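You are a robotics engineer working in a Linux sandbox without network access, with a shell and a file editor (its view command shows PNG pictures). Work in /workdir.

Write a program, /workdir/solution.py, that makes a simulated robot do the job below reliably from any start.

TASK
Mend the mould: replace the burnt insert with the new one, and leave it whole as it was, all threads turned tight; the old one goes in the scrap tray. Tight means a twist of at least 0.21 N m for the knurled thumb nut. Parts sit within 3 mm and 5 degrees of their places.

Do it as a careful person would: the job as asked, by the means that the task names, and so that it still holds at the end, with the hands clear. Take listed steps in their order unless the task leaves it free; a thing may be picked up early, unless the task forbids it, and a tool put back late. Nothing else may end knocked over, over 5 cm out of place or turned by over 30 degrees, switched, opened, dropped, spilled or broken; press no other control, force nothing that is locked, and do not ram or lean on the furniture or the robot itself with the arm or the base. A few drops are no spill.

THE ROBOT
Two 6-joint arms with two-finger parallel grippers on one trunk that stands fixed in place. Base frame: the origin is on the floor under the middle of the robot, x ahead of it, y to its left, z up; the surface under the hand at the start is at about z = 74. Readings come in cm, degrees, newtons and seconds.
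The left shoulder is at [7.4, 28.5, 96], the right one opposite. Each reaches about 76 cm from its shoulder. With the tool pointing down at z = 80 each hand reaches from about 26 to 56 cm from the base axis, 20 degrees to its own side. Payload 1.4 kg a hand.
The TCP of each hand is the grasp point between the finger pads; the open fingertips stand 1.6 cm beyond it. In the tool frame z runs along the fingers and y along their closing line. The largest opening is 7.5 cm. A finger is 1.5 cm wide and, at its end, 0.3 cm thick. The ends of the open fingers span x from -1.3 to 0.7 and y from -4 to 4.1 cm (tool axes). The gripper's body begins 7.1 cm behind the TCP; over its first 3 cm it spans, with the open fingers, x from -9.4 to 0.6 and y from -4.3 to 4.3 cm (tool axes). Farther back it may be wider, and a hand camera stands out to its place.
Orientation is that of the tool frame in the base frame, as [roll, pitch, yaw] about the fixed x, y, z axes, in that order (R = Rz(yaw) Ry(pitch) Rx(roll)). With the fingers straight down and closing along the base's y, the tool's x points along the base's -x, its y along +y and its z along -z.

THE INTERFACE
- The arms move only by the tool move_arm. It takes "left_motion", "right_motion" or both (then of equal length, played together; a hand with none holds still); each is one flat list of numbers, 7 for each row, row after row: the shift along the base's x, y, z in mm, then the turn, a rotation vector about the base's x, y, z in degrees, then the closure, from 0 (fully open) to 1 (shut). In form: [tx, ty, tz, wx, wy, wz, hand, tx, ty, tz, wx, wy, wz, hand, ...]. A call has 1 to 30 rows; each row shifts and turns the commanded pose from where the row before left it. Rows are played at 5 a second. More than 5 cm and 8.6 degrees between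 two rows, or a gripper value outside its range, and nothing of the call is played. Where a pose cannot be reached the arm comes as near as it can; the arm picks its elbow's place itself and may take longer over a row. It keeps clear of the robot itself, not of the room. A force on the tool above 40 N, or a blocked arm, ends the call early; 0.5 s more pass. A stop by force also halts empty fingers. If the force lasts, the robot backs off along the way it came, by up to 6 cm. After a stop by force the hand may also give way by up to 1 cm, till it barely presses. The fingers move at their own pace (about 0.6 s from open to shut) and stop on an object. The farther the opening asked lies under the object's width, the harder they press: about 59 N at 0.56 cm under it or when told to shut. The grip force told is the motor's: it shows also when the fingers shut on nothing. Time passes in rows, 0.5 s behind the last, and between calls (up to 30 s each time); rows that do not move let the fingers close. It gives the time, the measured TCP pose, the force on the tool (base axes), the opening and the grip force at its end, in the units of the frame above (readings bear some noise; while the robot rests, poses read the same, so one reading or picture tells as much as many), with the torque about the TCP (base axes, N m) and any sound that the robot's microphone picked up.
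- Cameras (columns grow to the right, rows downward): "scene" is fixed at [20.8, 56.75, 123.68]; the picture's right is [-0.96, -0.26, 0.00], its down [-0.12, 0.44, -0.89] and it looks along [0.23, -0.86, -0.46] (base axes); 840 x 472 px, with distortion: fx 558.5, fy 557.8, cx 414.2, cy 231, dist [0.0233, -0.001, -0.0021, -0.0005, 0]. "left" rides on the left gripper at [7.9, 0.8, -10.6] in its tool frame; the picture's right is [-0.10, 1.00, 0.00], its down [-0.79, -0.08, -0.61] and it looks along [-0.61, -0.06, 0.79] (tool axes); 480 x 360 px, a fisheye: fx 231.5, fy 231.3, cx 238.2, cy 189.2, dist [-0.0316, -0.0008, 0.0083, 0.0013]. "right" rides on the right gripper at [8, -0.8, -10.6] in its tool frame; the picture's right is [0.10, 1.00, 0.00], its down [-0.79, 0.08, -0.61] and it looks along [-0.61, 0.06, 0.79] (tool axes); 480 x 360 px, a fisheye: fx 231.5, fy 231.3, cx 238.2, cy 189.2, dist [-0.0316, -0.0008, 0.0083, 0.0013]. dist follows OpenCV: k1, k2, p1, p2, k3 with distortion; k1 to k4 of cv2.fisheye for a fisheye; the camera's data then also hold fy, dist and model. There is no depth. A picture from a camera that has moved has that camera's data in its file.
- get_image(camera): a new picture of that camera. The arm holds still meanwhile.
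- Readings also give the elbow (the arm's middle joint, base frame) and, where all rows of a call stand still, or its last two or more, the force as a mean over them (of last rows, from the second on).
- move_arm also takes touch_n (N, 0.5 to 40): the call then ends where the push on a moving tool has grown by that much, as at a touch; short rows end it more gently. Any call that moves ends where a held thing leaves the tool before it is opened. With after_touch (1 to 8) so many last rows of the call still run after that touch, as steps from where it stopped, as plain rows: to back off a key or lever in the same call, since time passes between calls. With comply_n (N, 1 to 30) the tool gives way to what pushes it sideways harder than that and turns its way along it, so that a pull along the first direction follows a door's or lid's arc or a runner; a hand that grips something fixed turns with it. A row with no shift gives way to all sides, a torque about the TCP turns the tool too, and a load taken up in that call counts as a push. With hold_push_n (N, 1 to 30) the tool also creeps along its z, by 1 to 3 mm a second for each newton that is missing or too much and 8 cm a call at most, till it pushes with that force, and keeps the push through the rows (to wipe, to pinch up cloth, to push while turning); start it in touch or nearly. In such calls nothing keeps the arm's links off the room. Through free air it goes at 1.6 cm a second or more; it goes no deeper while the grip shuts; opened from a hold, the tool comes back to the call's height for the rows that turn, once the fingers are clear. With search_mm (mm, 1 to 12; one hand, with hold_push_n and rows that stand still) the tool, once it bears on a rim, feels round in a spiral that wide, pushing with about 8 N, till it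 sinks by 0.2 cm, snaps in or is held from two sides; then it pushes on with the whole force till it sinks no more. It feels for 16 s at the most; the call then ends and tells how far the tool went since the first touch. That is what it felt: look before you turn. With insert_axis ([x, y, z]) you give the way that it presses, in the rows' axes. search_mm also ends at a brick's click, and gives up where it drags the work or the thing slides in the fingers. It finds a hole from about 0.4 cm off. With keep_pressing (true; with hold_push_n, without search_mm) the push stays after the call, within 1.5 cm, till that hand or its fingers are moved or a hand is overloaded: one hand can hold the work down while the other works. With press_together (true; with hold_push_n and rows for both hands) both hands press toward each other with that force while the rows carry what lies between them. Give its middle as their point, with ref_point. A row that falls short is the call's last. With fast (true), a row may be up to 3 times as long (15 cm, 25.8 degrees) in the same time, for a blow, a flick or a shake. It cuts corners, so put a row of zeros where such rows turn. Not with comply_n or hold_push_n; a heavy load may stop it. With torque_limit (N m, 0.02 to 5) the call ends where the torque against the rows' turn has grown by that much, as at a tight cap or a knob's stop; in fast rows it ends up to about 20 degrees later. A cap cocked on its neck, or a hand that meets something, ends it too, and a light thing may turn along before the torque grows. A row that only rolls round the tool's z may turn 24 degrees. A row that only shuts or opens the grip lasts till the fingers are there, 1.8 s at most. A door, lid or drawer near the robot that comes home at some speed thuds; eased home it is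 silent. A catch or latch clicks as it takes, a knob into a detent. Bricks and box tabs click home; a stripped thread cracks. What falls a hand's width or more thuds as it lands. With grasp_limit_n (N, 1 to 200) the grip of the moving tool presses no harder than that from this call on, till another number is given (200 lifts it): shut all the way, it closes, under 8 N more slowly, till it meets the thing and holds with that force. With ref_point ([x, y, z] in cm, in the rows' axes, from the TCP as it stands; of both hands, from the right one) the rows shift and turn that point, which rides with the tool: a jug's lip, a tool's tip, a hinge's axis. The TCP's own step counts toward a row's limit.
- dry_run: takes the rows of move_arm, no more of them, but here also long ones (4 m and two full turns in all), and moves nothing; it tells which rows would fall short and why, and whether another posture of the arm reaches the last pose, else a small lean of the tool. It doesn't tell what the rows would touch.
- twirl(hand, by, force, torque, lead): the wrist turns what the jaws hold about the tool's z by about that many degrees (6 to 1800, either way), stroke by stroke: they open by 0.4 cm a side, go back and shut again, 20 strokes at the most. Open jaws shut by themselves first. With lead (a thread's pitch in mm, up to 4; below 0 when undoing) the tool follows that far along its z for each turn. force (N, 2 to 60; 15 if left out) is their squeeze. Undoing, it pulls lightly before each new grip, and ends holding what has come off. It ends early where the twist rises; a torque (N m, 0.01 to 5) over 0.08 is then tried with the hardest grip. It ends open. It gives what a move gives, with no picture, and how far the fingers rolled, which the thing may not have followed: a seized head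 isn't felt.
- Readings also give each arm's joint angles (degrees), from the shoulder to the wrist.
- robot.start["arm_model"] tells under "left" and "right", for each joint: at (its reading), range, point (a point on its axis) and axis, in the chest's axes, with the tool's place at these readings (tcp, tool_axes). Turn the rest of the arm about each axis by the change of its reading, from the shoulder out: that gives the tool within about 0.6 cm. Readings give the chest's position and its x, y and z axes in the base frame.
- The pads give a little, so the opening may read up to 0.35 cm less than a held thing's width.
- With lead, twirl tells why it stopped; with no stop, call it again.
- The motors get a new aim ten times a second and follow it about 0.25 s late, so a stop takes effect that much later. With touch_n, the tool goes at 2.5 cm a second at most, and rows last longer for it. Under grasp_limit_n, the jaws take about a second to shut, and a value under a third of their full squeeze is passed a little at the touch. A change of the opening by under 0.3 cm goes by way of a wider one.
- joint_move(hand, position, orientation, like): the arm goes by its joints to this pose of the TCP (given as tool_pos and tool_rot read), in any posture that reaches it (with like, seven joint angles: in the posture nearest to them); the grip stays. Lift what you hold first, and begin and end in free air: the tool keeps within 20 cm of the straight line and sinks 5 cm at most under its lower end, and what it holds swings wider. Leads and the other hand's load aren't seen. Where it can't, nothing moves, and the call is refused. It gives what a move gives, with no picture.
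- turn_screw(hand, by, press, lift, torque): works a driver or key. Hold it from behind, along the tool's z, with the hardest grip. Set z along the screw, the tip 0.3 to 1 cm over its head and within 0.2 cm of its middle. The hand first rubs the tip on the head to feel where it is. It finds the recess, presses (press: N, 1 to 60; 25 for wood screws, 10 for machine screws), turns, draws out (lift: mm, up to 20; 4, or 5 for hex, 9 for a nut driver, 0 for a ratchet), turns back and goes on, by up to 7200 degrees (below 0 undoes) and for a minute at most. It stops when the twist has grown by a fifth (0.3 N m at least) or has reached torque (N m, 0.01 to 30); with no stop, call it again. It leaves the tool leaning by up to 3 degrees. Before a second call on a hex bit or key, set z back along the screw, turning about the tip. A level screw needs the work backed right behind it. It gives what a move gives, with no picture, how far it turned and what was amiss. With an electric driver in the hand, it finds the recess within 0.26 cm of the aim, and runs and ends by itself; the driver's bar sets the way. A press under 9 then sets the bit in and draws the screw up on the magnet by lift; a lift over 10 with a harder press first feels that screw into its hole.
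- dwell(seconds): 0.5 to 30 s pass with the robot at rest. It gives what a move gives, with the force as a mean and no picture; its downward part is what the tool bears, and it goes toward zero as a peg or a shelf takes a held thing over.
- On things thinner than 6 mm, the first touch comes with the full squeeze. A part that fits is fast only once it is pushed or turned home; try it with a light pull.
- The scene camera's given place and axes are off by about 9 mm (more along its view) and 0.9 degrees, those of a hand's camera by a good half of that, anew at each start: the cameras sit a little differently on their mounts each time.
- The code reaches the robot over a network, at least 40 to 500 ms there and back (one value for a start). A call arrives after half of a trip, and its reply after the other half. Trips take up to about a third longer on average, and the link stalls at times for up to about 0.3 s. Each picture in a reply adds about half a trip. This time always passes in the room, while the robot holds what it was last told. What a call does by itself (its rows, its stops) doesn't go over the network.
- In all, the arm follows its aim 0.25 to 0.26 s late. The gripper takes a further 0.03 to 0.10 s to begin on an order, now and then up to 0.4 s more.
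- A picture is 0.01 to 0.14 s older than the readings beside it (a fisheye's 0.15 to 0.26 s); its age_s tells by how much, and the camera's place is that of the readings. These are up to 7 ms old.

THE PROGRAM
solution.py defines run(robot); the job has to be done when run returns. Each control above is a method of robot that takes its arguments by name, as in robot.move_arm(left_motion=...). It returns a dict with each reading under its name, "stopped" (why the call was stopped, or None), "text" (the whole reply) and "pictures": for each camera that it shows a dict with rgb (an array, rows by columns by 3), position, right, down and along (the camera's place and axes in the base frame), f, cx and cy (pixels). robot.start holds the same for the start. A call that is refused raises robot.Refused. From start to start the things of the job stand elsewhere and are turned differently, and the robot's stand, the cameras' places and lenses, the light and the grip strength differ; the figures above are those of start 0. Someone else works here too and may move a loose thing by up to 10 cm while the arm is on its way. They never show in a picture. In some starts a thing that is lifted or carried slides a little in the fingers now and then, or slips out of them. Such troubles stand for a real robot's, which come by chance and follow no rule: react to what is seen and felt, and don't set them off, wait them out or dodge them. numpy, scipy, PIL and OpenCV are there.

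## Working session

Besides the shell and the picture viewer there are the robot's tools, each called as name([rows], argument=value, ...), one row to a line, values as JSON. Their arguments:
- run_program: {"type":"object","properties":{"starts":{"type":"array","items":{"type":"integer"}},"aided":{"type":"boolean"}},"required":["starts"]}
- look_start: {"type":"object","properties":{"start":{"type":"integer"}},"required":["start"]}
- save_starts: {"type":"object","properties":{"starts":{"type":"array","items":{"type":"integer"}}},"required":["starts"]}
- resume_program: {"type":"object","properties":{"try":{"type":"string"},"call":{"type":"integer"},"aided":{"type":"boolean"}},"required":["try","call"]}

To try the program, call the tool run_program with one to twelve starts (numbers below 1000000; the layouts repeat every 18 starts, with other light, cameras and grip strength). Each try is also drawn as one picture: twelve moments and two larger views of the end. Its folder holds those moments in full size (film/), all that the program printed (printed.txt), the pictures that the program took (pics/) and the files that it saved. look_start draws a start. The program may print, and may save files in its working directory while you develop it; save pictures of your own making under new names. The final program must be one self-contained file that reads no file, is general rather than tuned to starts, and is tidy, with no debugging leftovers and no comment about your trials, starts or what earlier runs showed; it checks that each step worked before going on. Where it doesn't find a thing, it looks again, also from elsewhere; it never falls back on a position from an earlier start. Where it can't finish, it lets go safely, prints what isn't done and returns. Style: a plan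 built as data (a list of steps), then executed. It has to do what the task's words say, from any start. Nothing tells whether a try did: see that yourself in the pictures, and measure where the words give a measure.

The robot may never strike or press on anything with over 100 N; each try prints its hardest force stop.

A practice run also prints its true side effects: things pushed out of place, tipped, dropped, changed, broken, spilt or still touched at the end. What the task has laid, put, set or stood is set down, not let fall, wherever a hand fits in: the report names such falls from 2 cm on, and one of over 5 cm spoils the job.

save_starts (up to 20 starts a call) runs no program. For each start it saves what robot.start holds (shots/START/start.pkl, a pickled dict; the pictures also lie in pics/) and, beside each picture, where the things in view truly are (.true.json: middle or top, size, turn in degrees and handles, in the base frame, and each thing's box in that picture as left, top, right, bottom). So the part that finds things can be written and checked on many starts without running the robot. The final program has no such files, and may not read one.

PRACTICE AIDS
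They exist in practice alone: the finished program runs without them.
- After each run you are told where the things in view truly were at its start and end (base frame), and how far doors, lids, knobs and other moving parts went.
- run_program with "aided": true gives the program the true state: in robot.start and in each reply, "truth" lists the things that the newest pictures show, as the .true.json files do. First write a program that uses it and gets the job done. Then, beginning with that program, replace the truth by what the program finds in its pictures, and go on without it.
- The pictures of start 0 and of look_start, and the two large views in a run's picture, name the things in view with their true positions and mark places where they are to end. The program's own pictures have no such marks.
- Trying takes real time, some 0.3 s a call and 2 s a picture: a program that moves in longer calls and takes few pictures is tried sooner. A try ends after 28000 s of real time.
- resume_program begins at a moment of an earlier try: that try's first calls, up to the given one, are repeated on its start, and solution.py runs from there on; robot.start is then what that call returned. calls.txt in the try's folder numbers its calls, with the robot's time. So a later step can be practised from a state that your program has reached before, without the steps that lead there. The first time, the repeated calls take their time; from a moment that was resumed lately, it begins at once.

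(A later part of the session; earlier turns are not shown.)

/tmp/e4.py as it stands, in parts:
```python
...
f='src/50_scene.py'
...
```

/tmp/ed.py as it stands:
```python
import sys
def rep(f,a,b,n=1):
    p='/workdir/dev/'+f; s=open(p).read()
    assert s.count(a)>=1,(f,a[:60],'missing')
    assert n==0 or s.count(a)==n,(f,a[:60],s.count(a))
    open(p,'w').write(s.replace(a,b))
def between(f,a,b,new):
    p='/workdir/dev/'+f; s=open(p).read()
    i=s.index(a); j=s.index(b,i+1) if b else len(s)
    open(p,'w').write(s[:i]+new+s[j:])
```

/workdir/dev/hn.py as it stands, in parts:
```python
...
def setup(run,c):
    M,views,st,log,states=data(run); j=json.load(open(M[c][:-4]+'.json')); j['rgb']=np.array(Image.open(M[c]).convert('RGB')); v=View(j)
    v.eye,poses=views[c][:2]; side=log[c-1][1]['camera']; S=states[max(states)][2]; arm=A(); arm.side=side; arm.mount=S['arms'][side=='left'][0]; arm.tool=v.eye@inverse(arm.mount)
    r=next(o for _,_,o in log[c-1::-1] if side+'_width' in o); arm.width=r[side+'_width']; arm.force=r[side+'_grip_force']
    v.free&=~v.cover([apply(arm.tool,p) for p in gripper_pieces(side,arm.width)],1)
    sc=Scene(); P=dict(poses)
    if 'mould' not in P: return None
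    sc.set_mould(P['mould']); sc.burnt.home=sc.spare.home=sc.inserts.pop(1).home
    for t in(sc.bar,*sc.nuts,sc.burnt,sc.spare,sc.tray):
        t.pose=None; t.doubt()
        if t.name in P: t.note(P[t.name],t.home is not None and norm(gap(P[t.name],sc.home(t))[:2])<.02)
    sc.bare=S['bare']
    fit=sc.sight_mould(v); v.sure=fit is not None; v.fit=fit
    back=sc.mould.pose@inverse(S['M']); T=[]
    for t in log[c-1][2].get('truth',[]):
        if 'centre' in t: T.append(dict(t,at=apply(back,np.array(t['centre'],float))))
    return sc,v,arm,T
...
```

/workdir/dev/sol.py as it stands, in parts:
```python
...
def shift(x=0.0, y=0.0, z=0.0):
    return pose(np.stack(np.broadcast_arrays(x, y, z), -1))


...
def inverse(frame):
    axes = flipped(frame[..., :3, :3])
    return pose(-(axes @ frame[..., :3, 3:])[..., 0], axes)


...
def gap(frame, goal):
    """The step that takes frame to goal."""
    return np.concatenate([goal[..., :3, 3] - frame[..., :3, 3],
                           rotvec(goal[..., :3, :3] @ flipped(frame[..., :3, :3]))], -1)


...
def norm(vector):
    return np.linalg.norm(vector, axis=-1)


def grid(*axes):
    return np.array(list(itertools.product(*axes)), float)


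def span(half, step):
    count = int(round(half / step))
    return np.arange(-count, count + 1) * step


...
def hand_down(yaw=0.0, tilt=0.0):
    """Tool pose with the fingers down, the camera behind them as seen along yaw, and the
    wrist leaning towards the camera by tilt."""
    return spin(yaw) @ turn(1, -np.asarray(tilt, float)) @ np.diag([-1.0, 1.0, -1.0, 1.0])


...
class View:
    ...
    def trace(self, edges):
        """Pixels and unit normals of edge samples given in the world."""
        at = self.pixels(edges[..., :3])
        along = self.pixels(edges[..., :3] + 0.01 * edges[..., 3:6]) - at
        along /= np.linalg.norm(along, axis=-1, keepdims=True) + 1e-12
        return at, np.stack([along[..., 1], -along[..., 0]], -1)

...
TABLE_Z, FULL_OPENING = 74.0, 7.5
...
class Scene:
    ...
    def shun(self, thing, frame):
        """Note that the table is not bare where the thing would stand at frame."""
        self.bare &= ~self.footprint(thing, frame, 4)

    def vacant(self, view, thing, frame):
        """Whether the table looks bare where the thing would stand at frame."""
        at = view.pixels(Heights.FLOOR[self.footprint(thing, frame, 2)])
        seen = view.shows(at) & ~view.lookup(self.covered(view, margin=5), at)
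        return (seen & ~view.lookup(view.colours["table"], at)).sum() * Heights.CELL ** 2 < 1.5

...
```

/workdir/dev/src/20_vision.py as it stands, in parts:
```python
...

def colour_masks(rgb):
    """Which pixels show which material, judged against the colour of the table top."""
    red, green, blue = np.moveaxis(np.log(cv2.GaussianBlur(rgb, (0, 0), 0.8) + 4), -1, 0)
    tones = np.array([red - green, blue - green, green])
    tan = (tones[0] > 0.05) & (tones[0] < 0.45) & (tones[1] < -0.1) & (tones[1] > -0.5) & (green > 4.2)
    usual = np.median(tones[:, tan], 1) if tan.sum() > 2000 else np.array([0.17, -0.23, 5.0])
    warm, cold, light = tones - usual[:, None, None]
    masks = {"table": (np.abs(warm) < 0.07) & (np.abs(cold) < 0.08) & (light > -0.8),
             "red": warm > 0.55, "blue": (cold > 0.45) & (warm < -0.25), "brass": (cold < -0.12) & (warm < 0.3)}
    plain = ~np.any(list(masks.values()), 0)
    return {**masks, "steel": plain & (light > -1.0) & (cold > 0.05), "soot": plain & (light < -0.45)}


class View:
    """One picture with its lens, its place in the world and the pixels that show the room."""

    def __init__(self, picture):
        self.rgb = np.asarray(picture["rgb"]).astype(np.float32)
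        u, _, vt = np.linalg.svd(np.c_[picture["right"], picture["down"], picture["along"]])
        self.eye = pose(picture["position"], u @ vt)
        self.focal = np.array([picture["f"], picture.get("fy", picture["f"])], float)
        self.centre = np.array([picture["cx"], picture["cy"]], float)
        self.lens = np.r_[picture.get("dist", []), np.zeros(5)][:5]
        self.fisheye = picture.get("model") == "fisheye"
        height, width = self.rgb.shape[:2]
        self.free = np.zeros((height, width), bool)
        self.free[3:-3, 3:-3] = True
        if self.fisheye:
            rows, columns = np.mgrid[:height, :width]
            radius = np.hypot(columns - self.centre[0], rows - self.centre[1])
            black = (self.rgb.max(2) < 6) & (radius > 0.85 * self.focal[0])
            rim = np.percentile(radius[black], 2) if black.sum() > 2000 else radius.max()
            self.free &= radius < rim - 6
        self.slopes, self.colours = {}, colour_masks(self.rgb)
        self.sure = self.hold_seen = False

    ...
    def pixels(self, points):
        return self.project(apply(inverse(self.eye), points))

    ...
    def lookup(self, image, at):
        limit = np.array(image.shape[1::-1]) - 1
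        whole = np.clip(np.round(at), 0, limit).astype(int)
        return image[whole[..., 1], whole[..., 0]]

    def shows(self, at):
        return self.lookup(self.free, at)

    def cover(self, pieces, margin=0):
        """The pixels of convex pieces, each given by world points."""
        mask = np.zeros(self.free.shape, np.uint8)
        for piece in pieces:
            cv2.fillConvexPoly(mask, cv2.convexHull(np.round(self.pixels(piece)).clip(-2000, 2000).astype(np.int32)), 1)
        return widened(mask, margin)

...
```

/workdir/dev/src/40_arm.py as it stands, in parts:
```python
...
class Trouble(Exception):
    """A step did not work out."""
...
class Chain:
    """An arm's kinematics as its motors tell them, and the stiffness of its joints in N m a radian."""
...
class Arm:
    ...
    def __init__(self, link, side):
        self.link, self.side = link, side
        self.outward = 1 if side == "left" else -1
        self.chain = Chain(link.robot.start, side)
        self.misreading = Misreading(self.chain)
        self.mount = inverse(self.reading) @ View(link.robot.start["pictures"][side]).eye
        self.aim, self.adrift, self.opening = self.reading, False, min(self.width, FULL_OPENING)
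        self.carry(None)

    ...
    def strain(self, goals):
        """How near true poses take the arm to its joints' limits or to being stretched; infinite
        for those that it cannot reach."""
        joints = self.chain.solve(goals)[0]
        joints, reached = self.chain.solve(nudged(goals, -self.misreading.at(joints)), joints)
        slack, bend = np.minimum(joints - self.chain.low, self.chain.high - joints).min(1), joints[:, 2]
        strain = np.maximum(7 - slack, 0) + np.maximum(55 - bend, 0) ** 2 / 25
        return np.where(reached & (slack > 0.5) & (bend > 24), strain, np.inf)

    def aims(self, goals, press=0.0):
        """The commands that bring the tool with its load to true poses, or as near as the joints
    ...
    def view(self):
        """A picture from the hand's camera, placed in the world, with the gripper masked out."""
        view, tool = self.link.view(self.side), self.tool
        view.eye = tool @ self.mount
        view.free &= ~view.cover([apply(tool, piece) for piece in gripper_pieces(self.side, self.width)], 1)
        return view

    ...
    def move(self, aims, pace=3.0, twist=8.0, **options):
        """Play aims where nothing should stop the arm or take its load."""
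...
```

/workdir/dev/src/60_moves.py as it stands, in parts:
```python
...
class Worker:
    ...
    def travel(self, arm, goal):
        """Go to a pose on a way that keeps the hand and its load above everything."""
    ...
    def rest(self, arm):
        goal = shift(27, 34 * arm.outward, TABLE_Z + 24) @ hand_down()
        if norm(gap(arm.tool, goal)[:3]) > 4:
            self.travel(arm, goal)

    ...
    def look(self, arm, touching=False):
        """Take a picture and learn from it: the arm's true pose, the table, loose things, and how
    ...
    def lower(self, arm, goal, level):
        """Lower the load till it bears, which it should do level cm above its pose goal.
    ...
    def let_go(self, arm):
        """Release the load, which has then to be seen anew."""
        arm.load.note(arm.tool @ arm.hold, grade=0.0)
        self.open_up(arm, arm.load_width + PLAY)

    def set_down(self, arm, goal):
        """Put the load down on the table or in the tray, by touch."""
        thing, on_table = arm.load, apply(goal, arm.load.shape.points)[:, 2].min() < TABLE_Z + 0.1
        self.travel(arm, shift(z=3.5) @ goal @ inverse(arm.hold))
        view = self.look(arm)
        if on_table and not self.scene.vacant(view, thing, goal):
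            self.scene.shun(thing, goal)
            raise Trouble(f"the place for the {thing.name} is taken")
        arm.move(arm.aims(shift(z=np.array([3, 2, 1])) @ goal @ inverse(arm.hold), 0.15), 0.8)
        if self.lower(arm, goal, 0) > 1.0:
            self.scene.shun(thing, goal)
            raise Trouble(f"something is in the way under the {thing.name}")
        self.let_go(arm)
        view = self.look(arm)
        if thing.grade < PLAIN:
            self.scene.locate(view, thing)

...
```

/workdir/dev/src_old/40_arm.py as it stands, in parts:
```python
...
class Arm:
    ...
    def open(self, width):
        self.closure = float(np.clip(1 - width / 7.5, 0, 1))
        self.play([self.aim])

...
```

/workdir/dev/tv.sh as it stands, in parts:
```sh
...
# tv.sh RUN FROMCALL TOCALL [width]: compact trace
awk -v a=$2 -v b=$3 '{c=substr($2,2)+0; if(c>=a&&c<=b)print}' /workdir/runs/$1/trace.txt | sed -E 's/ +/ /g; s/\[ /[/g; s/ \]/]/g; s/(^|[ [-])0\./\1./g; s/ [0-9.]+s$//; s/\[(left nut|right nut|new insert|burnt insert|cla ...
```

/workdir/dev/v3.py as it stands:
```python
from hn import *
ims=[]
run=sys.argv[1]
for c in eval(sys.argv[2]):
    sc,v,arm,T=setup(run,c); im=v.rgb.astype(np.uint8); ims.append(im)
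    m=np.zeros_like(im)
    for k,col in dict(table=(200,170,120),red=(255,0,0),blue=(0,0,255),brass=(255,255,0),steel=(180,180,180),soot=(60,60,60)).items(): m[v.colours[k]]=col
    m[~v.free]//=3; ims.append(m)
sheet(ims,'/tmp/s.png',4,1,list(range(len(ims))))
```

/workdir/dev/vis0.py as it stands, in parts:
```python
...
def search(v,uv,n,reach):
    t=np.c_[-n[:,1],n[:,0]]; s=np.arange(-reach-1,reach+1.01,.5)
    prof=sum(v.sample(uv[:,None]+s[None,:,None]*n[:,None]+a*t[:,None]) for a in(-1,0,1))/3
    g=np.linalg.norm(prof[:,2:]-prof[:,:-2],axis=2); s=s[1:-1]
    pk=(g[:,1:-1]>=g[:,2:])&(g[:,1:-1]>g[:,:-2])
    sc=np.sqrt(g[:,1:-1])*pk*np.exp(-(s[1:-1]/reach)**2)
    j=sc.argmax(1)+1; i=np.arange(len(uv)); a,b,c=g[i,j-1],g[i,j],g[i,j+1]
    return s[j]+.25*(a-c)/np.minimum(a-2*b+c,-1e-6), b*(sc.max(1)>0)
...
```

View /tmp/s.png

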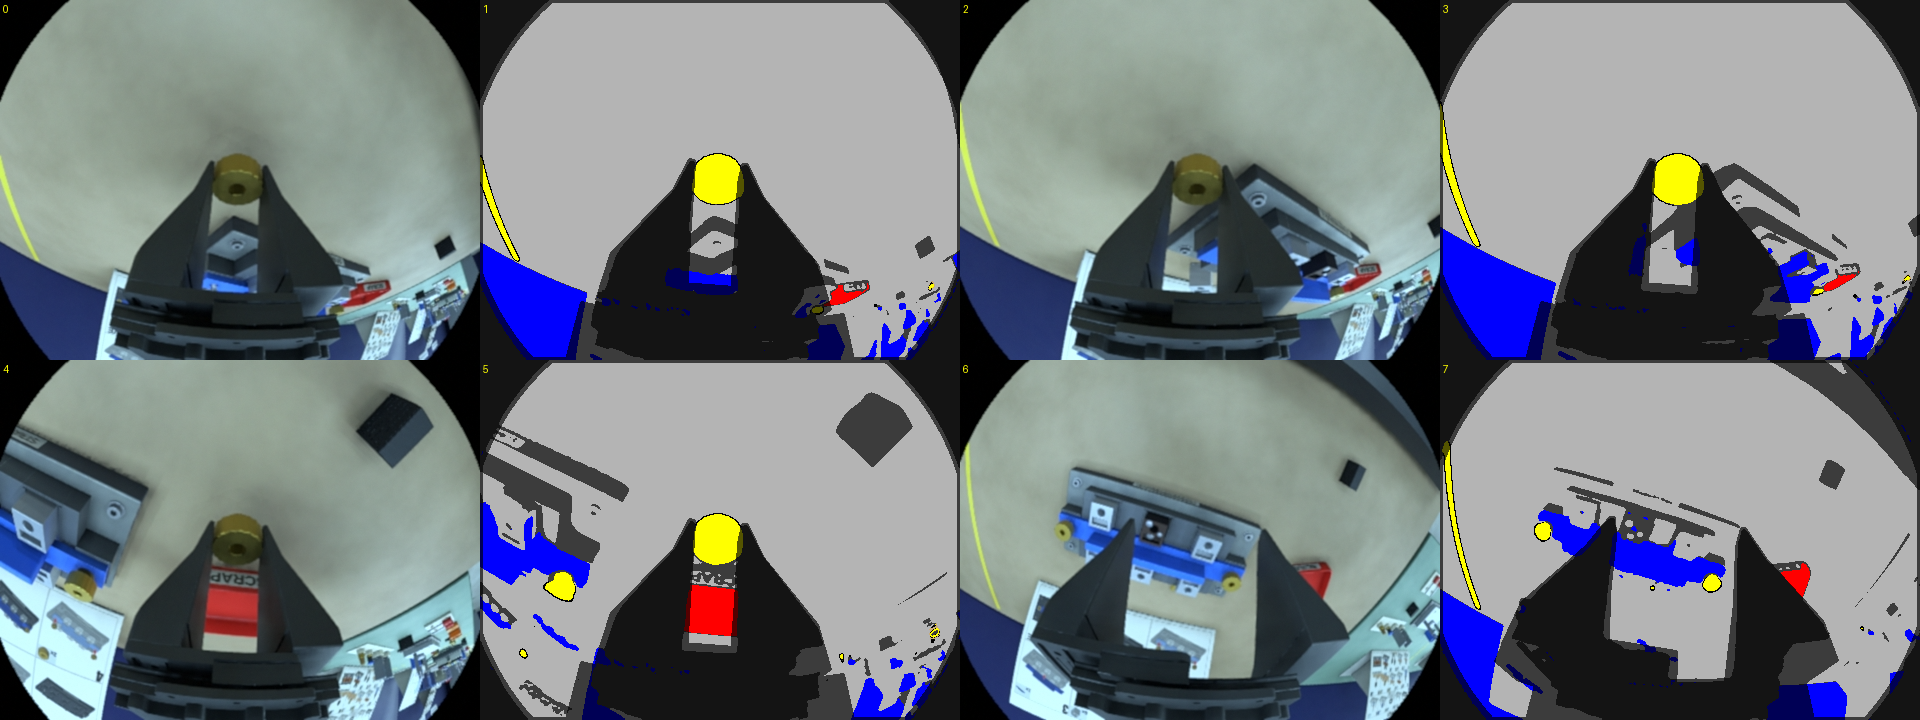

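```bash
cd /workdir/dev; cat > v4.py <<'E'
import glob,numpy as np,cv2,os
from PIL import Image
np.set_printoptions(precision=2,suppress=True,linewidth=200)
def tones(f):
    rgb=np.array(Image.open(f).convert('RGB')).astype(np.float32)
    r,g,b=np.moveaxis(np.log(cv2.GaussianBlur(rgb,(0,0),.8)+4),-1,0); return np.array([r-g,b-g,g])
def mode(t):
    t=t.reshape(3,-1); t=t[:,t[2]>np.median(t[2])-.2]
    H,a,b=np.histogram2d(t[0],t[1],50,[[-.4,.6],[-.7,.3]]); H=cv2.GaussianBlur(H,(0,0),1); i,j=np.unravel_index(H.argmax(),H.shape)
    n=(abs(t[0]-a[i]-.01)<.06)&(abs(t[1]-b[j]-.01)<.06); return np.r_[np.median(t[:,n],1),n.sum()/172800]
rows=[]
for d in sorted(glob.glob('/workdir/runs/01[345]_*')):
    for cam in('left','right'):
        fs=sorted(glob.glob(f'{d}/pics/*_{cam}.png')); m0=mode(tones(fs[0])); M=np.array([mode(tones(f)) for f in fs[1::max(1,len(fs)//8)]])
        print(d[-12:],cam[0],m0,'later med',np.median(M,0),'maxdev',np.abs(M-m0).max(0)[:3])
E
python3 v4.py | head -64
```

```text
013_start109 l [ 0.16 -0.22  4.96  0.42] later med [ 0.16 -0.23  5.01  0.33] maxdev [0.   0.01 0.13]
013_start109 r [ 0.2  -0.26  5.14  0.45] later med [ 0.2  -0.26  5.11  0.31] maxdev [0.   0.01 0.1 ]
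013_start110 l [ 0.15 -0.21  4.91  0.31] later med [ 0.15 -0.21  4.96  0.37] maxdev [0.   0.   0.09]
013_start110 r [ 0.12 -0.2   4.98  0.43] later med [ 0.12 -0.2   5.02  0.36] maxdev [0.   0.01 0.11]
013_start112 l [ 0.17 -0.2   5.02  0.4 ] later med [ 0.17 -0.2   5.04  0.36] maxdev [0.   0.01 0.11]
013_start112 r [ 0.15 -0.19  5.15  0.45] later med [ 0.15 -0.19  5.04  0.32] maxdev [0.   0.01 0.15]
013_start113 l [ 0.15 -0.19  5.04  0.42] later med [ 0.15 -0.19  4.99  0.39] maxdev [0.   0.01 0.11]
013_start113 r [ 0.15 -0.18  4.9   0.43] later med [ 0.15 -0.19  4.91  0.36] maxdev [0.   0.01 0.05]
013_start114 l [ 0.2  -0.22  4.78  0.41] later med [ 0.2  -0.22  4.78  0.3 ] maxdev [0.01 0.01 0.13]
013_start114 r [ 0.24 -0.27  4.83  0.47] later med [ 0.25 -0.28  4.78  0.33] maxdev [0.01 0.01 0.16]
013_start116 l [ 0.18 -0.24  4.95  0.41] later med [ 0.19 -0.25  4.92  0.29] maxdev [0.01 0.01 0.16]
013_start116 r [ 0.15 -0.25  5.02  0.44] later med [ 0.15 -0.25  4.96  0.28] maxdev [0.01 0.01 0.16]
013_start117 l [ 0.18 -0.28  5.04  0.44] later med [ 0.18 -0.28  5.14  0.41] maxdev [0.   0.   0.16]
013_start117 r [ 0.2  -0.31  4.98  0.44] later med [ 0.2  -0.31  5.04  0.32] maxdev [0.   0.01 0.13]
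013_start119 l [ 0.19 -0.21  5.09  0.42] later med [ 0.19 -0.22  5.01  0.35] maxdev [0.   0.   0.14]
013_start119 r [ 0.16 -0.22  4.91  0.47] later med [ 0.16 -0.22  4.94  0.32] maxdev [0.   0.01 0.16]
013_start120 l [ 0.17 -0.23  5.03  0.42] later med [ 0.17 -0.24  4.98  0.29] maxdev [0.14 0.19 0.29]
013_start120 r [ 0.17 -0.24  5.05  0.43] later med [ 0.17 -0.25  5.03  0.34] maxdev [0.   0.01 0.08]
013_start121 l [ 0.13 -0.21  4.97  0.45] later med [ 0.13 -0.21  4.88  0.37] maxdev [0.   0.01 0.17]
013_start121 r [ 0.12 -0.23  4.83  0.4 ] later med [ 0.12 -0.22  4.8   0.39] maxdev [0.01 0.01 0.24]
013_start122 l [ 0.14 -0.22  5.04  0.4 ] later med [ 0.14 -0.22  5.07  0.39] maxdev [0.   0.01 0.14]
013_start122 r [ 0.16 -0.25  5.01  0.48] later med [ 0.16 -0.25  4.98  0.37] maxdev [0.   0.01 0.1 ]
013_start125 l [ 0.11 -0.14  5.02  0.41] later med [ 0.12 -0.14  4.94  0.35] maxdev [0.01 0.01 0.15]
013_start125 r [ 0.15 -0.19  5.08  0.45] later med [ 0.15 -0.2   5.03  0.35] maxdev [0.01 0.01 0.11]
014_start126 l [ 0.14 -0.2   5.    0.28] later med [ 0.14 -0.2   5.04  0.31] maxdev [0.   0.01 0.11]
014_start126 r [ 0.15 -0.22  4.98  0.43] later med [ 0.15 -0.22  4.97  0.3 ] maxdev [0.13 0.18 0.25]
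014_start127 l [ 0.19 -0.23  4.85  0.42] later med [ 0.19 -0.24  4.83  0.35] maxdev [0.   0.01 0.16]
014_start127 r [ 0.16 -0.23  5.07  0.46] later med [ 0.16 -0.23  5.1   0.42] maxdev [0.   0.01 0.12]
014_start128 l [ 0.2  -0.23  4.79  0.44] later med [ 0.2  -0.23  4.84  0.35] maxdev [0.   0.01 0.11]
014_start128 r [ 0.16 -0.19  4.97  0.45] later med [ 0.16 -0.19  4.94  0.32] maxdev [0.   0.01 0.08]
014_start130 l [ 0.18 -0.23  5.    0.43] later med [ 0.18 -0.23  5.    0.37] maxdev [0.   0.01 0.07]
014_start130 r [ 0.19 -0.24  5.03  0.41] later med [ 0.19 -0.24  4.98  0.34] maxdev [0.   0.01 0.12]
014_start131 l [ 0.15 -0.2   5.11  0.47] later med [ 0.15 -0.21  5.05  0.39] maxdev [0.01 0.01 0.09]
014_start131 r [ 0.19 -0.23  4.98  0.43] later med [ 0.19 -0.23  5.02  0.36] maxdev [0.   0.01 0.1 ]
014_start132 l [ 0.14 -0.21  5.05  0.29] later med [ 0.14 -0.22  5.01  0.33] maxdev [0.13 0.18 0.2 ]
014_start132 r [ 0.2  -0.27  4.88  0.43] later med [ 0.2  -0.27  4.88  0.46] maxdev [0.   0.01 0.06]
014_start133 l [ 0.13 -0.23  4.96  0.43] later med [ 0.13 -0.23  5.03  0.36] maxdev [0.   0.01 0.16]
014_start133 r [ 0.18 -0.25  4.99  0.43] later med [ 0.18 -0.25  4.99  0.34] maxdev [0.   0.01 0.1 ]
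014_start134 l [ 0.19 -0.22  5.    0.29] later med [ 0.19 -0.22  4.96  0.34] maxdev [0.   0.   0.08]
014_start134 r [ 0.16 -0.21  4.99  0.45] later med [ 0.17 -0.21  4.98  0.35] maxdev [0.01 0.01 0.05]
014_start137 l [ 0.2  -0.26  5.02  0.43] later med [ 0.2  -0.27  5.    0.34] maxdev [0.01 0.01 0.14]
014_start137 r [ 0.18 -0.24  5.06  0.45] later med [ 0.18 -0.25  5.02  0.35] maxdev [0.01 0.01 0.11]
014_start138 l [ 0.17 -0.25  5.04  0.41] later med [ 0.17 -0.25  4.96  0.33] maxdev [0.   0.01 0.13]
014_start138 r [ 0.18 -0.24  5.06  0.44] later med [ 0.18 -0.24  4.99  0.41] maxdev [0.   0.02 0.11]
014_start139 l [ 0.12 -0.21  4.96  0.4 ] later med [ 0.12 -0.22  4.96  0.38] maxdev [0.   0.01 0.07]
014_start139 r [ 0.14 -0.2   4.91  0.47] later med [ 0.14 -0.21  4.95  0.4 ] maxdev [0.01 0.01 0.08]
014_start142 l [ 0.16 -0.21  4.92  0.4 ] later med [ 0.16 -0.22  4.86  0.27] maxdev [0.14 0.17 0.24]
014_start142 r [ 0.17 -0.21  4.99  0.46] later med [ 0.17 -0.22  5.02  0.39] maxdev [0.   0.01 0.11]
015_start143 l [ 0.16 -0.2   4.99  0.41] later med [ 0.17 -0.21  4.93  0.37] maxdev [0.01 0.   0.12]
015_start143 r [ 0.21 -0.23  4.91  0.37] later med [ 0.21 -0.23  4.89  0.35] maxdev [0.01 0.01 0.1 ]
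015_start144 l [ 0.2  -0.24  4.87  0.42] later med [ 0.2  -0.24  4.97  0.31] maxdev [0.   0.01 0.22]
015_start144 r [ 0.16 -0.2   4.94  0.43] later med [ 0.16 -0.2   4.97  0.39] maxdev [0.01 0.01 0.13]
015_start147 l [ 0.15 -0.22  4.91  0.4 ] later med [ 0.15 -0.22  4.91  0.3 ] maxdev [0.01 0.01 0.14]
015_start147 r [ 0.17 -0.23  5.03  0.41] later med [ 0.18 -0.24  4.92  0.3 ] maxdev [0.01 0.02 0.22]
015_start151 l [ 0.13 -0.22  5.    0.28] later med [ 0.13 -0.23  4.95  0.34] maxdev [0.   0.01 0.08]
015_start151 r [ 0.16 -0.21  5.07  0.4 ] later med [ 0.16 -0.2   4.98  0.35] maxdev [0.01 0.02 0.14]
015_start156 l [ 0.17 -0.23  4.96  0.31] later med [ 0.17 -0.23  5.03  0.29] maxdev [0.13 0.18 0.29]
015_start156 r [ 0.13 -0.19  5.15  0.4 ] later med [ 0.13 -0.2   5.12  0.37] maxdev [0.01 0.02 0.25]
015_start159 l [ 0.2  -0.23  5.12  0.42] later med [ 0.2  -0.24  5.12  0.35] maxdev [0.01 0.01 0.1 ]
015_start159 r [-0.1  -0.07  5.15  0.47] later med [-0.1  -0.07  5.16  0.39] maxdev [0.   0.01 0.12]
```

```bash
cd /workdir/dev; cat > /tmp/e.py <<'E'
from ed import *
between('src/20_vision.py','def colour_masks','class View','''def tones(rgb):
    """How warm, how cold and how light each pixel is."""
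    red, green, blue = np.moveaxis(np.log(cv2.GaussianBlur(rgb, (0, 0), 0.8) + 4), -1, 0)
    return np.dstack([red - green, blue - green, green])


def colour_masks(rgb, table_tone):
    """Which pixels show which material, judged against the tone of the table top in that camera."""
    warm, cold, light = np.moveaxis(tones(rgb) - table_tone, -1, 0)
    table = (np.abs(warm) < 0.07) & (np.abs(cold) < 0.08) & (light > -0.8)
    light -= np.median(light[table]) if table.sum() > 2000 else 0
    masks = {"table": table, "red": warm > 0.55, "blue": (cold > 0.45) & (warm < -0.25),
             "brass": (cold < -0.12) & (warm < 0.3)}
    plain = ~np.any(list(masks.values()), 0)
    return {**masks, "steel": plain & (light > -1.0) & (cold > 0.05), "soot": plain & (light < -0.45)}


''')
rep('src/20_vision.py','self.slopes, self.colours = {}, colour_masks(self.rgb)','self.slopes, self.colours = {}, {}')
rep('src/20_vision.py','''    def cover(self''','''    def tone_at(self, points):
        at = self.pixels(points)
        return np.median(self.lookup(tones(self.rgb), at)[self.shows(at)], 0)

    def cover(self''')
rep('src/40_arm.py','''        self.mount = inverse(self.reading) @ View(link.robot.start["pictures"][side]).eye
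''','''        view = View(link.robot.start["pictures"][side])
        self.mount = inverse(self.reading) @ view.eye
        self.table_tone = view.tone_at(grid(np.arange(20, 34), view.eye[1, 3] + span(30, 1), [TABLE_Z]))
''')
rep('src/40_arm.py','''        view.eye = tool @ self.mount
''','''        view.eye, view.colours = tool @ self.mount, colour_masks(view.rgb, self.table_tone)
''')
rep('src/40_arm.py','''        return np.where(reached & (slack > 0.5) & (bend > 24), strain, np.inf)''','''        apart = norm(goals[:, :2, 3] - self.resting[:2, 3] * (1, -1))
        return np.where(reached & (slack > 0.5) & (bend > 24) & (apart > 21), strain, np.inf)''')
rep('src/40_arm.py','''for those that it cannot reach."""''','''for those that it cannot reach, or only by crowding the other arm at its rest."""''')
rep('src/40_arm.py','''        self.chain = Chain(link''','''        self.resting = shift(27, 36 * self.outward, TABLE_Z + 24) @ hand_down()
        self.chain = Chain(link''')
rep('src/60_moves.py','''        goal = shift(27, 34 * arm.outward, TABLE_Z + 24) @ hand_down()
        if norm(gap(arm.tool, goal)[:3]) > 4:
            self.travel(arm, goal)''','''        if norm(gap(arm.tool, arm.resting)[:3]) > 4:
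            self.travel(arm, arm.resting)''')
between('src/60_moves.py','        self.travel(arm, shift(z=3.5) @ goal','        self.let_go(arm)\n        view','''        try:
            self.travel(arm, shift(z=3.5) @ goal @ inverse(arm.hold))
            view = self.look(arm)
            if on_table and not self.scene.vacant(view, thing, goal):
                raise Trouble(f"the place for the {thing.name} is taken")
            arm.move(arm.aims(shift(z=np.array([3, 2, 1])) @ goal @ inverse(arm.hold), 0.15), 0.8)
            if self.lower(arm, goal, 0) > 1.0:
                raise Trouble(f"something is in the way under the {thing.name}")
        except Trouble:
            if arm.load:
                self.scene.shun(thing, goal)
            raise
''')
rep('hn.py','''    v.free&=''','''    v0=View(st['pictures'][side]); v.colours=colour_masks(v.rgb,v0.tone_at(grid(np.arange(20, 34), v0.eye[1, 3] + span(30, 1), [TABLE_Z])))
    v.free&=''')
E
PYTHONPATH=.:$PYTHONPATH python3 /tmp/e.py; python3 v3.py 015_start159 "[95,98,101,18]"; for s in 143 144 147 151 156; do echo == $s; grep -E "STEP|TROUBLE|SLID|!!|wiggle" ../runs/015_start$s/trace.txt | sed -E 's/ +/ /g' | cut -c1-110 | awk '/STEP/{printf "%s ",$1; next}{print}'; done | head -70
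```

```text
== 143
0.0 54.4 215.8 408.3 441.1 532.6  625.7 c261 wiggle -> (0.45,) [ 0.13 -0.04 0.52 -0.09 -0.15 -0.15]
 629.7 c263 wiggle -> (0.45,) [ 0.07 0.09 0.06 -0.1 0. 0.24]
635.3  658.2 c279 look r [ 37.98 -17.87 80.32] yaw -87 tilt 8 0.97/351 [ 0. -0.02 -0.07 -0.02 -0.04 0.01] hold True 
 661.5 c281 look r [ 53. -16.18 86.13] yaw -87 tilt 8 0.84/248 [-0.02 -0.01 -0.04 0.01 0.23 0.06] hold True SL
 668.0 c284 look r [ 53.07 -16.28 84.63] yaw -87 tilt 9 0.87/258 [ 0.04 0.05 -0.01 -0.01 0.14 0.01] hold True 
 677.5 c288 look r [ 53. -16.46 84.97] yaw -87 tilt 8 0.84/255 [-0.03 -0.02 -0.01 -0.01 -0.11 0.04] hold True 
 681.0 c290 look r [ 52.9 -16.49 84.42] yaw -87 tilt 8 0.84/244 [-0.01 -0.03 -0.02 -0.01 0.05 -0.04] hold True
 688.0 c294 look r [ 52.96 -16.4 82.11] yaw -87 tilt 8 0.81/229 [-0. -0.05 0.01 0.02 0.05 0.04] hold False SLI
695.9 957.3 1161.7 == 144
0.0 55.2 210.9 366.3 395.6  422.2 c177 look r [38.95 6.64 83.68] yaw 48 tilt 14 0.94/124 [ 0.04 -0.2 -0.09 -0.02 -0.01 -0.22] hold True S
 424.4 c179 look r [38.78 6.41 81.68] yaw 48 tilt 15 0.96/99 [ 0.01 -0. -0.1 -0.04 0.04 0.07] hold True SLID [
431.1  514.6 c217 wiggle -> (0.45,) [ 0.14 -0.02 0.19 -0.01 -0.35 -0.15]
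520.0  553.9 c238 look r [ 47.39 -17.1 84.35] yaw 91 tilt 8 0.83/243 [ 0. -0. -0.03 0.13 0.08 -0.09] hold True SLID 
 557.2 c240 look r [ 47.56 -17.2 84.6 ] yaw 91 tilt 7 0.82/235 [ 0.04 -0.15 0.01 -0.09 -0.13 -0.11] hold True 
 560.6 c242 look r [ 47.4 -17. 84.62] yaw 91 tilt 8 0.81/241 [-0.01 0.05 0.01 0.04 0.08 0.07] hold True SLID [
 564.0 c244 look r [ 47.28 -16.93 84.47] yaw 90 tilt 7 0.87/257 [-0.05 0.02 -0.03 0.1 0.08 -0.06] hold True SL
 566.7 c246 look r [ 47.5 -16.85 84.28] yaw 91 tilt 7 0.85/251 [ 0.09 -0.08 0. -0.12 -0.02 -0.09] hold False S
 570.8 c247 wiggle -> (0.45,) [-0.01 0.27 1.84 0.74 0.2 0.03]
 570.8 c248 look r [ 47.38 -16.67 84.09] yaw 91 tilt 8 0.84/254 [-0.01 0.11 0.03 0.09 0.2 0.18] hold False SLI
 576.3 c249 wiggle -> (0.7,) [0.01 0.32 1.82 1.04 0.11 0.07]
 576.3 c250 look r [ 47.32 -16.65 84.03] yaw 91 tilt 8 0.83/253 [-0.08 0.11 -0.02 0.04 -0.04 0.01] hold False 
 580.3 c251 wiggle -> (0.45,) [-0.05 0.5 1.81 0.97 0.27 0.31]
 580.3 c252 look r [ 47.39 -16.62 84.04] yaw 91 tilt 8 0.83/250 [ 0.04 -0.06 0. -0.03 -0.01 0.02] hold False S
 585.9 c253 wiggle -> (0.7,) [-0.08 0.45 1.77 0.94 0.45 0.36]
 585.9 c254 look r [ 47.33 -16.69 84.03] yaw 91 tilt 8 0.88/261 [-0. -0.08 0.03 0.04 -0.09 -0.13] hold False S
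 590.5 c255 wiggle -> (0.55,) [-0.06 0.36 1.8 0.88 0.36 0.24]
 590.5 c256 look r [ 47.37 -16.66 84.05] yaw 91 tilt 8 0.83/247 [ 0.02 0.03 0.02 -0.01 0.04 0.04] hold False S
 595.1 c259 look r [ 47.31 -17.03 84.47] yaw 90 tilt 7 0.85/248 [-0.02 -0.06 -0.05 -0.02 -0.11 -0.14] hold Tru
 597.7 c261 look r [ 47.42 -16.92 84.16] yaw 91 tilt 7 0.84/250 [ 0.06 -0.05 0.09 0.03 0.06 -0.04] hold False 
 601.6 c262 wiggle -> (0.45,) [0.03 0.27 1.9 0.92 0.11 0.02]
 601.6 c263 look r [ 47.42 -16.68 84.07] yaw 91 tilt 8 0.84/252 [-0. 0.07 -0.05 -0.02 -0.04 0.04] hold False S
 607.3 c264 wiggle -> (0.7,) [ 0.05 0.3 1.8 1. -0.02 0.04]
 607.3 c265 look r [ 47.39 -16.6 84.04] yaw 91 tilt 8 0.83/252 [-0.04 0.13 0.01 0.08 0.01 0.24] hold False SLI
 611.9 c266 wiggle -> (0.55,) [-0.01 0.36 1.83 1.09 -0.02 0.08]
 611.9 c267 look r [ 47.35 -16.63 84.04] yaw 91 tilt 8 0.84/253 [-0.01 0.05 -0.01 -0.08 0.11 0.07] hold False 
 616.5 c270 look r [ 47.58 -16.99 84.69] yaw 91 tilt 7 0.85/252 [-0.04 -0.08 -0.01 -0.12 -0.09 -0.06] hold Tru
 619.2 c272 look r [ 47.43 -17.15 84.17] yaw 90 tilt 7 0.83/244 [ 0.04 -0.03 0.02 0.08 0.01 -0.02] hold False 
 627.4 c275 wiggle -> (0.45,) [-0.15 -0.14 0.35 -0.11 0.14 0.02]
 627.4 c276 look r [ 47.42 -17.18 82.58] yaw 90 tilt 7 0.87/255 [-0.01 -0.09 0.01 0.04 0.05 -0.16] hold False 
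634.5 850.9 1031.5 == 147
0.0 64.2 232.8 450.8 486.1  577.5 c220 look l [59.39 10.6 83.36] yaw -10 tilt 32 0.97/137 [-0.43 -0.15 -0.08 0.46 0.36 -0.14] hold True S
 580.1 c222 look l [59.71 10.65 81.6 ] yaw -11 tilt 34 0.98/123 [-0. -0.06 0.13 -0.05 0.12 0.11] hold True SLI
588.1 638.2  667.4 c263 look r [ 52.46 -17.09 84.49] yaw -90 tilt 2 0.90/236 [-0. 0. -0.04 -0.06 0.17 0.08] hold True SLID
 671.3 c265 look r [ 52.51 -17.24 84.45] yaw -90 tilt 0 0.85/229 [ 0.02 -0.08 0.01 0.04 -0.01 -0.17] hold True
 681.6 c269 look r [ 52.65 -17.17 84.47] yaw -90 tilt 0 0.86/232 [ 0.04 -0.12 0.01 -0.06 0.14 -0.13] hold True
 688.8 c272 look r [ 52.53 -17.03 84.66] yaw -90 tilt 2 0.86/234 [ 0.01 0.06 0.01 -0.05 0.01 0.06] hold True S
 691.9 c274 look r [ 52.51 -17.04 83.85] yaw -90 tilt 2 0.83/232 [-0.04 0.04 -0.02 -0.04 -0.05 0.15] hold Fals
 700.9 c277 wiggle -> (0.45,) [ 0.05 -0. 0.03 0.2 -0.4 -0.17]
 700.9 c278 look r [ 52.54 -17.03 82.25] yaw -90 tilt 2 0.87/234 [-0.03 0.08 0.02 0.02 0.12 0.12] hold False S
710.2 961.0 1167.6 == 151
0.0 55.6 212.6 371.0 404.6  434.7 c180 look l [43.44 -1.35 83.44] yaw -2 tilt 14 0.96/342 [ 0.1 0.2 -0.07 0.01 0.12 0.16] hold True SLID 
 440.3 c182 look l [40.73 27.62 82.77] yaw 90 tilt 17 None [0. 0. 0. 0. 0. 0.] hold True SLID [-0.3 -0.01 0.39
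 443.4 c184 look l [40.92 27.84 81.83] yaw 91 tilt 11 None [0. 0. 0. 0. 0. 0.] hold True SLID [-0.01 -0.01 0.0
461.9  512.8 c214 wiggle -> (0.45,) [ 0.19 -0.09 -0.16 0.01 -0.29 -0.35]
519.0  553.6 c236 wiggle -> (0.45,) [-0.13 -0. 0.1 -0.27 0.45 0.09]
560.5 781.0 980.2 == 156
0.0 48.7 196.6 364.1 395.0 429.3 480.4  497.8 c233 look r [ 32.13 -12.16 80.25] yaw 89 tilt 8 0.96/335 [-0.06 0.02 -0.03 0.05 0.08 0.02] hold True SL
 500.8 c235 look r [ 47.51 -11.35 85.6 ] yaw 90 tilt 6 0.91/239 [-0.01 0.19 0.01 0.11 -0.12 0.25] hold True SL
 509.7 c239 look r [ 47.45 -11.53 84.15] yaw 90 tilt 5 0.90/232 [-0.03 -0.03 0.01 -0.22 0.34 0.11] hold True S
 518.5 c243 look r [ 47.43 -11.56 84.11] yaw 89 tilt 5 0.87/225 [-0.04 0.01 -0.01 0.06 -0.16 0.01] hold True S
 527.5 c247 look r [ 47.49 -11.99 84.37] yaw 89 tilt 7 0.84/219 [ 0.03 -0.14 -0.01 -0.25 -0.34 -0.32] hold Tru
 533.5 c250 look r [ 47.47 -11.76 84.37] yaw 89 tilt 8 0.85/226 [ 0.01 -0.03 -0. 0.15 0.31 0.12] hold True SLI
 535.9 c252 look r [ 47.52 -11.7 83.68] yaw 89 tilt 8 0.84/230 [ 0.04 -0.03 0.01 0.06 0.08 0.01] hold False SL
 541.6 c254 wiggle -> (0.45,) [0.01 0.02 0.6 0.14 0.04 0.2 ]
 541.6 c255 look r [ 47.44 -11.62 82.5 ] yaw 89 tilt 8 0.84/229 [-0.01 0.05 0.02 -0.01 0.08 0.03] hold False S
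 545.3 c256 wiggle -> (0.45,) [-0.15 0.02 0.09 0.05 0.41 0.46]
 545.3 c257 look r [ 47.33 -11.67 81.97] yaw 89 tilt 8 0.84/213 [ 0.01 -0. -0.02 -0.06 -0.14 -0.07] hold False
552.0  607.8 c289 wiggle -> (0.45,) [-0.22 0.14 0.62 0.42 0.4 -0.06]
 613.1 c291 wiggle -> (0.7,) [-0.21 0.02 0.29 0.23 0.71 -1. ]
```

View /tmp/s.png

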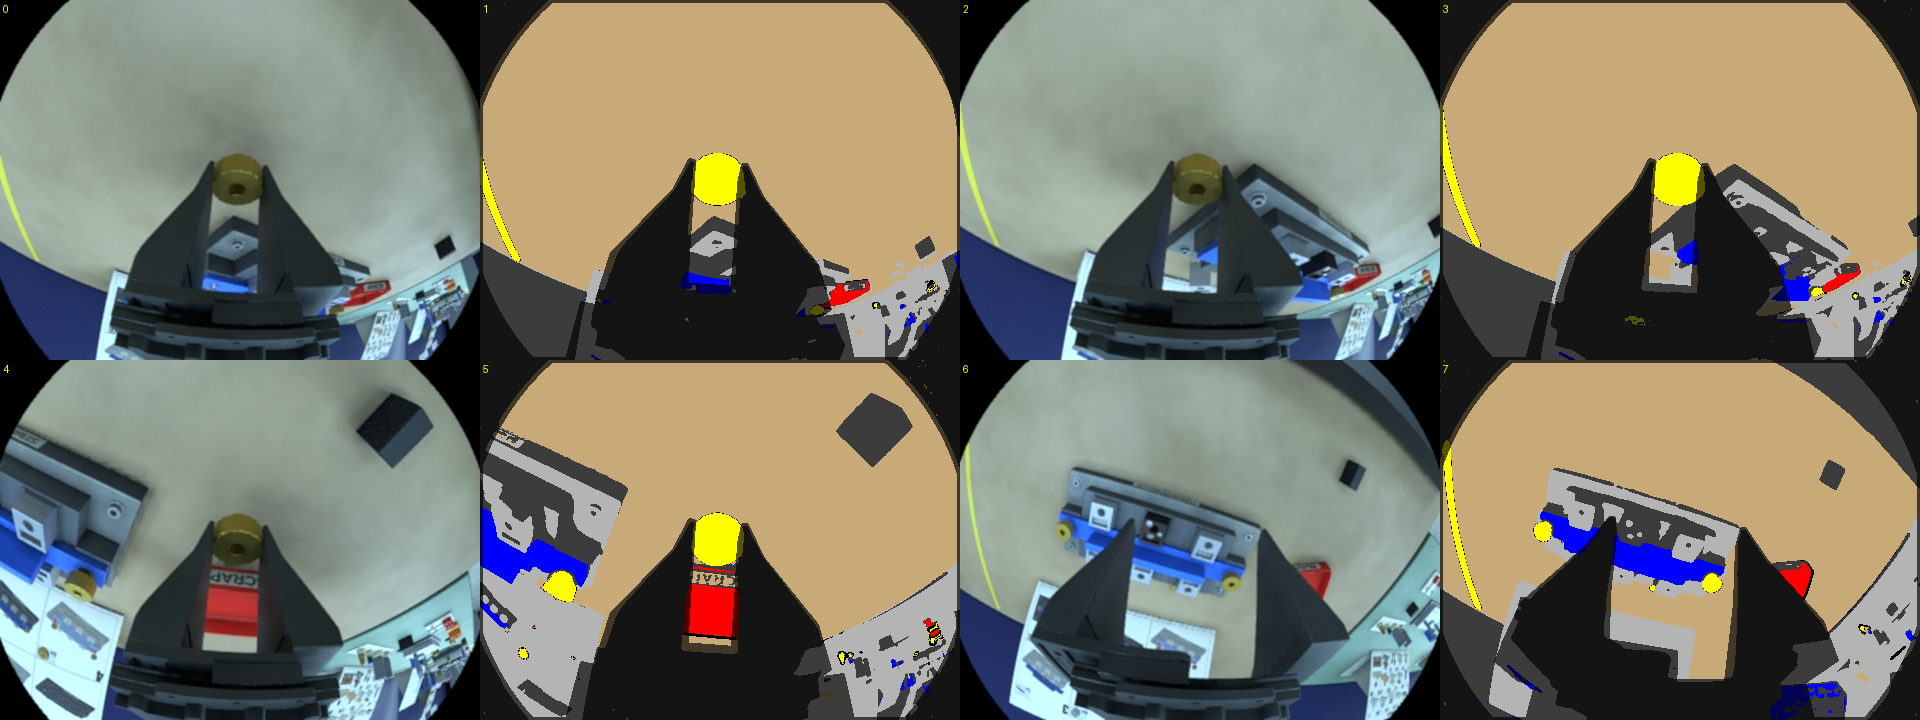

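save_starts(starts=[200,201,202,203,204,205,206,207,208,209,210,211,212,213,214,215,216,217,218,219])

```text
shots/200: start.pkl, pics/000_scene.true.json, pics/000_right.true.json, pics/000_left.true.json
shots/201: start.pkl, pics/000_scene.true.json, pics/000_right.true.json, pics/000_left.true.json
shots/202: start.pkl, pics/000_scene.true.json, pics/000_right.true.json, pics/000_left.true.json
shots/203: start.pkl, pics/000_scene.true.json, pics/000_right.true.json, pics/000_left.true.json
shots/204: start.pkl, pics/000_scene.true.json, pics/000_right.true.json, pics/000_left.true.json
shots/205: start.pkl, pics/000_scene.true.json, pics/000_right.true.json, pics/000_left.true.json
shots/206: start.pkl, pics/000_scene.true.json, pics/000_right.true.json, pics/000_left.true.json
shots/207: start.pkl, pics/000_scene.true.json, pics/000_right.true.json, pics/000_left.true.json
shots/208: start.pkl, pics/000_scene.true.json, pics/000_right.true.json, pics/000_left.true.json
shots/209: start.pkl, pics/000_scene.true.json, pics/000_right.true.json, pics/000_left.true.json
shots/210: start.pkl, pics/000_scene.true.json, pics/000_right.true.json, pics/000_left.true.json
shots/211: start.pkl, pics/000_scene.true.json, pics/000_right.true.json, pics/000_left.true.json
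shots/212: start.pkl, pics/000_scene.true.json, pics/000_right.true.json, pics/000_left.true.json
shots/213: start.pkl, pics/000_scene.true.json, pics/000_right.true.json, pics/000_left.true.json
shots/214: start.pkl, pics/000_scene.true.json, pics/000_right.true.json, pics/000_left.true.json
shots/215: start.pkl, pics/000_scene.true.json, pics/000_right.true.json, pics/000_left.true.json
shots/216: start.pkl, pics/000_scene.true.json, pics/000_right.true.json, pics/000_left.true.json
shots/217: start.pkl, pics/000_scene.true.json, pics/000_right.true.json, pics/000_left.true.json
shots/218: start.pkl, pics/000_scene.true.json, pics/000_right.true.json, pics/000_left.true.json
shots/219: start.pkl, pics/000_scene.true.json, pics/000_right.true.json, pics/000_left.true.json
```

```bash
cd /workdir/dev; cat > hv.py <<'E'
"""hv.py RUN a b : compact in-hand looks"""
import sys,re,numpy as np
a,b=int(sys.argv[2]),int(sys.argv[3]); f=lambda s:' '.join(f"{float(x):.2f}".replace('0.','.',1) if abs(float(x))<1 else f"{float(x):.1f}" for x in s.split())
for l in open(f'/workdir/runs/{sys.argv[1]}/trace.txt'):
    m=re.match(r'\s*([\d.]+) c(\d+) +(.*)',l)
    if not m or not a<=int(m[2])<=b: continue
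    h=re.search(r'hold (\w+) (SLID)? ?\[(.*?)\] \[(.*?) true \[(.*?)\] yaw (\S+) tilt (\d+) est-true \[(.*?)\] lean ([\d.]+)',l)
    if h: print('c'+m[2],h[4][:5],h[1][0],h[2] or '','dh',f(h[3]),'| T',h[5].replace(',',''),'t'+h[7],'e',f(h[8]),'l',h[9])
    elif re.match('clasp|lower|wiggle|TROUBLE|seat|set_down|STEP',m[3]): print('c'+m[2],re.sub(r' +',' ',re.sub(r'\[[a-z ]+ true','[T',m[3]))[:110])
E
python3 hv.py 015_start144 170 180;python3 hv.py 015_start144 228 278
```

```text
c173 clasp -> w 3.18 58.8N [T [44.4, -17.0, 78.0] yaw -90.0 tilt 0 est-true [0. 0. 0.] lean 0.0]
c175 burnt T  dh .01 .03 .04 -.02 -.05 .25 | T 44.1 -17.1 81.2 t1 e .06 -.01 .04 l 0.6
c177 burnt T SLID dh .06 .01 .29 -.11 1.0 -.20 | T 40.0 7.4 81.3 t2 e .01 .01 .03 l 1.0
c177 set_down burnt insert [39.64 7.47 74.25] yaw 49 tilt -0
c179 burnt T SLID dh -.01 .00 .01 -.00 .03 .05 | T 39.8 7.2 79.3 t1 e .05 .02 .02 l 0.6
c231 clasp -> w 1.17 48.2N [T [32.0, -19.9, 76.0] yaw -90.0 tilt 0 est-true [ 0.03 -0.31 0.06] lean 0.4]
c233 clamp T  dh .04 .03 .02 -.36 -.03 .04 | T 31.8 -19.9 78.5 t0 e .06 -.29 .04 l 0.4
c233 seat clamp bar
c235 clamp T  dh -.00 .00 -.01 .26 .03 -.01 | T 47.5 -16.6 84.1 t1 e .00 -.26 .08 l 0.6
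c238 clamp T SLID dh .01 -.01 .04 .09 -.59 .06 | T 47.4 -16.8 82.4 t0 e .02 -.24 .04 l 0.8
c240 clamp T SLID dh .02 .00 -.02 .01 .03 -.02 | T 47.6 -16.9 82.6 t1 e .00 -.30 .11 l 0.2
c242 clamp T SLID dh .00 .04 .10 -1.6 -.77 -.10 | T 47.4 -16.7 82.7 t1 e .05 -.30 -.07 l 2.0
c244 clamp T SLID dh -.03 -.00 -.03 -.04 .15 .02 | T 47.4 -16.6 82.5 t2 e -.02 -.33 .01 l 0.3
c245 lower -> [1.85] 2.05 off [ 0.04 0.24 2.05 0.16 -0.19 0.16] F [ 3. -0.4 -0.2]
c246 clamp F SLID dh .00 .00 .00 .00 .00 .00 | T 47.6 -16.5 82.3 t2 e .03 -.35 .02 l 0.2
c247 wiggle -> (0.45,) [-0.01 0.27 1.84 0.74 0.2 0.03]
c248 clamp F SLID dh .00 .00 .00 .00 .00 .00 | T 47.4 -16.3 82.2 t2 e .09 -.34 -.07 l 0.9
c249 wiggle -> (0.7,) [0.01 0.32 1.82 1.04 0.11 0.07]
c250 clamp F SLID dh .00 .00 .00 .00 .00 .00 | T 47.4 -16.3 82.1 t2 e .04 -.31 -.03 l 1.1
c251 wiggle -> (0.45,) [-0.05 0.5 1.81 0.97 0.27 0.31]
c252 clamp F SLID dh .00 .00 .00 .00 .00 .00 | T 47.4 -16.3 82.1 t2 e .10 -.29 -.02 l 1.0
c253 wiggle -> (0.7,) [-0.08 0.45 1.77 0.94 0.45 0.36]
c254 clamp F SLID dh .00 .00 .00 .00 .00 .00 | T 47.4 -16.4 82.1 t2 e .04 -.25 -.03 l 1.0
c255 wiggle -> (0.55,) [-0.06 0.36 1.8 0.88 0.36 0.24]
c256 clamp F SLID dh .00 .00 .00 .00 .00 .00 | T 47.4 -16.3 82.1 t2 e .07 -.33 -.01 l 1.0
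c259 clamp T SLID dh .02 -.01 -.01 -.05 -.23 .15 | T 47.4 -16.7 82.5 t2 e .02 -.37 .02 l 0.3
c260 lower -> [1.85] 1.84 off [ 0.1 0.23 1.84 0.5 -0.54 0.27] F [-4. -1.9 -1.2]
c261 clamp F SLID dh .00 .00 .00 .00 .00 .00 | T 47.5 -16.6 82.2 t3 e .06 -.33 .01 l 0.7
c262 wiggle -> (0.45,) [0.03 0.27 1.9 0.92 0.11 0.02]
c263 clamp F SLID dh .00 .00 .00 .00 .00 .00 | T 47.5 -16.4 82.2 t2 e .04 -.29 -.08 l 0.9
c264 wiggle -> (0.7,) [ 0.05 0.3 1.8 1. -0.02 0.04]
c265 clamp F SLID dh .00 .00 .00 .00 .00 .00 | T 47.5 -16.3 82.1 t2 e .02 -.30 -.02 l 1.1
c266 wiggle -> (0.55,) [-0.01 0.36 1.83 1.09 -0.02 0.08]
c267 clamp F SLID dh .00 .00 .00 .00 .00 .00 | T 47.4 -16.3 82.1 t2 e .08 -.33 -.01 l 1.0
c270 clamp T SLID dh .01 .00 .00 .02 -.04 -.12 | T 47.6 -16.7 82.7 t2 e .10 -.33 .03 l 0.3
c271 lower -> [1.85] 1.92 off [-0.05 0. 1.92 0.22 0.04 -0.08] F [-1.9 -0.9 -0.9]
c272 clamp F SLID dh .00 .00 .00 .00 .00 .00 | T 47.5 -16.8 82.2 t2 e .04 -.38 .01 l 0.3
c275 lower -> [1.22] 0.35 off [-0.15 -0.14 0.35 -0.11 0.14 0.02] F [-1. -1.6 -0.4]
c275 wiggle -> (0.45,) [-0.15 -0.14 0.35 -0.11 0.14 0.02]
c276 clamp F SLID dh .00 .00 .00 .00 .00 .00 | T 47.5 -16.9 80.6 t2 e .03 -.33 .03 l 0.2
```

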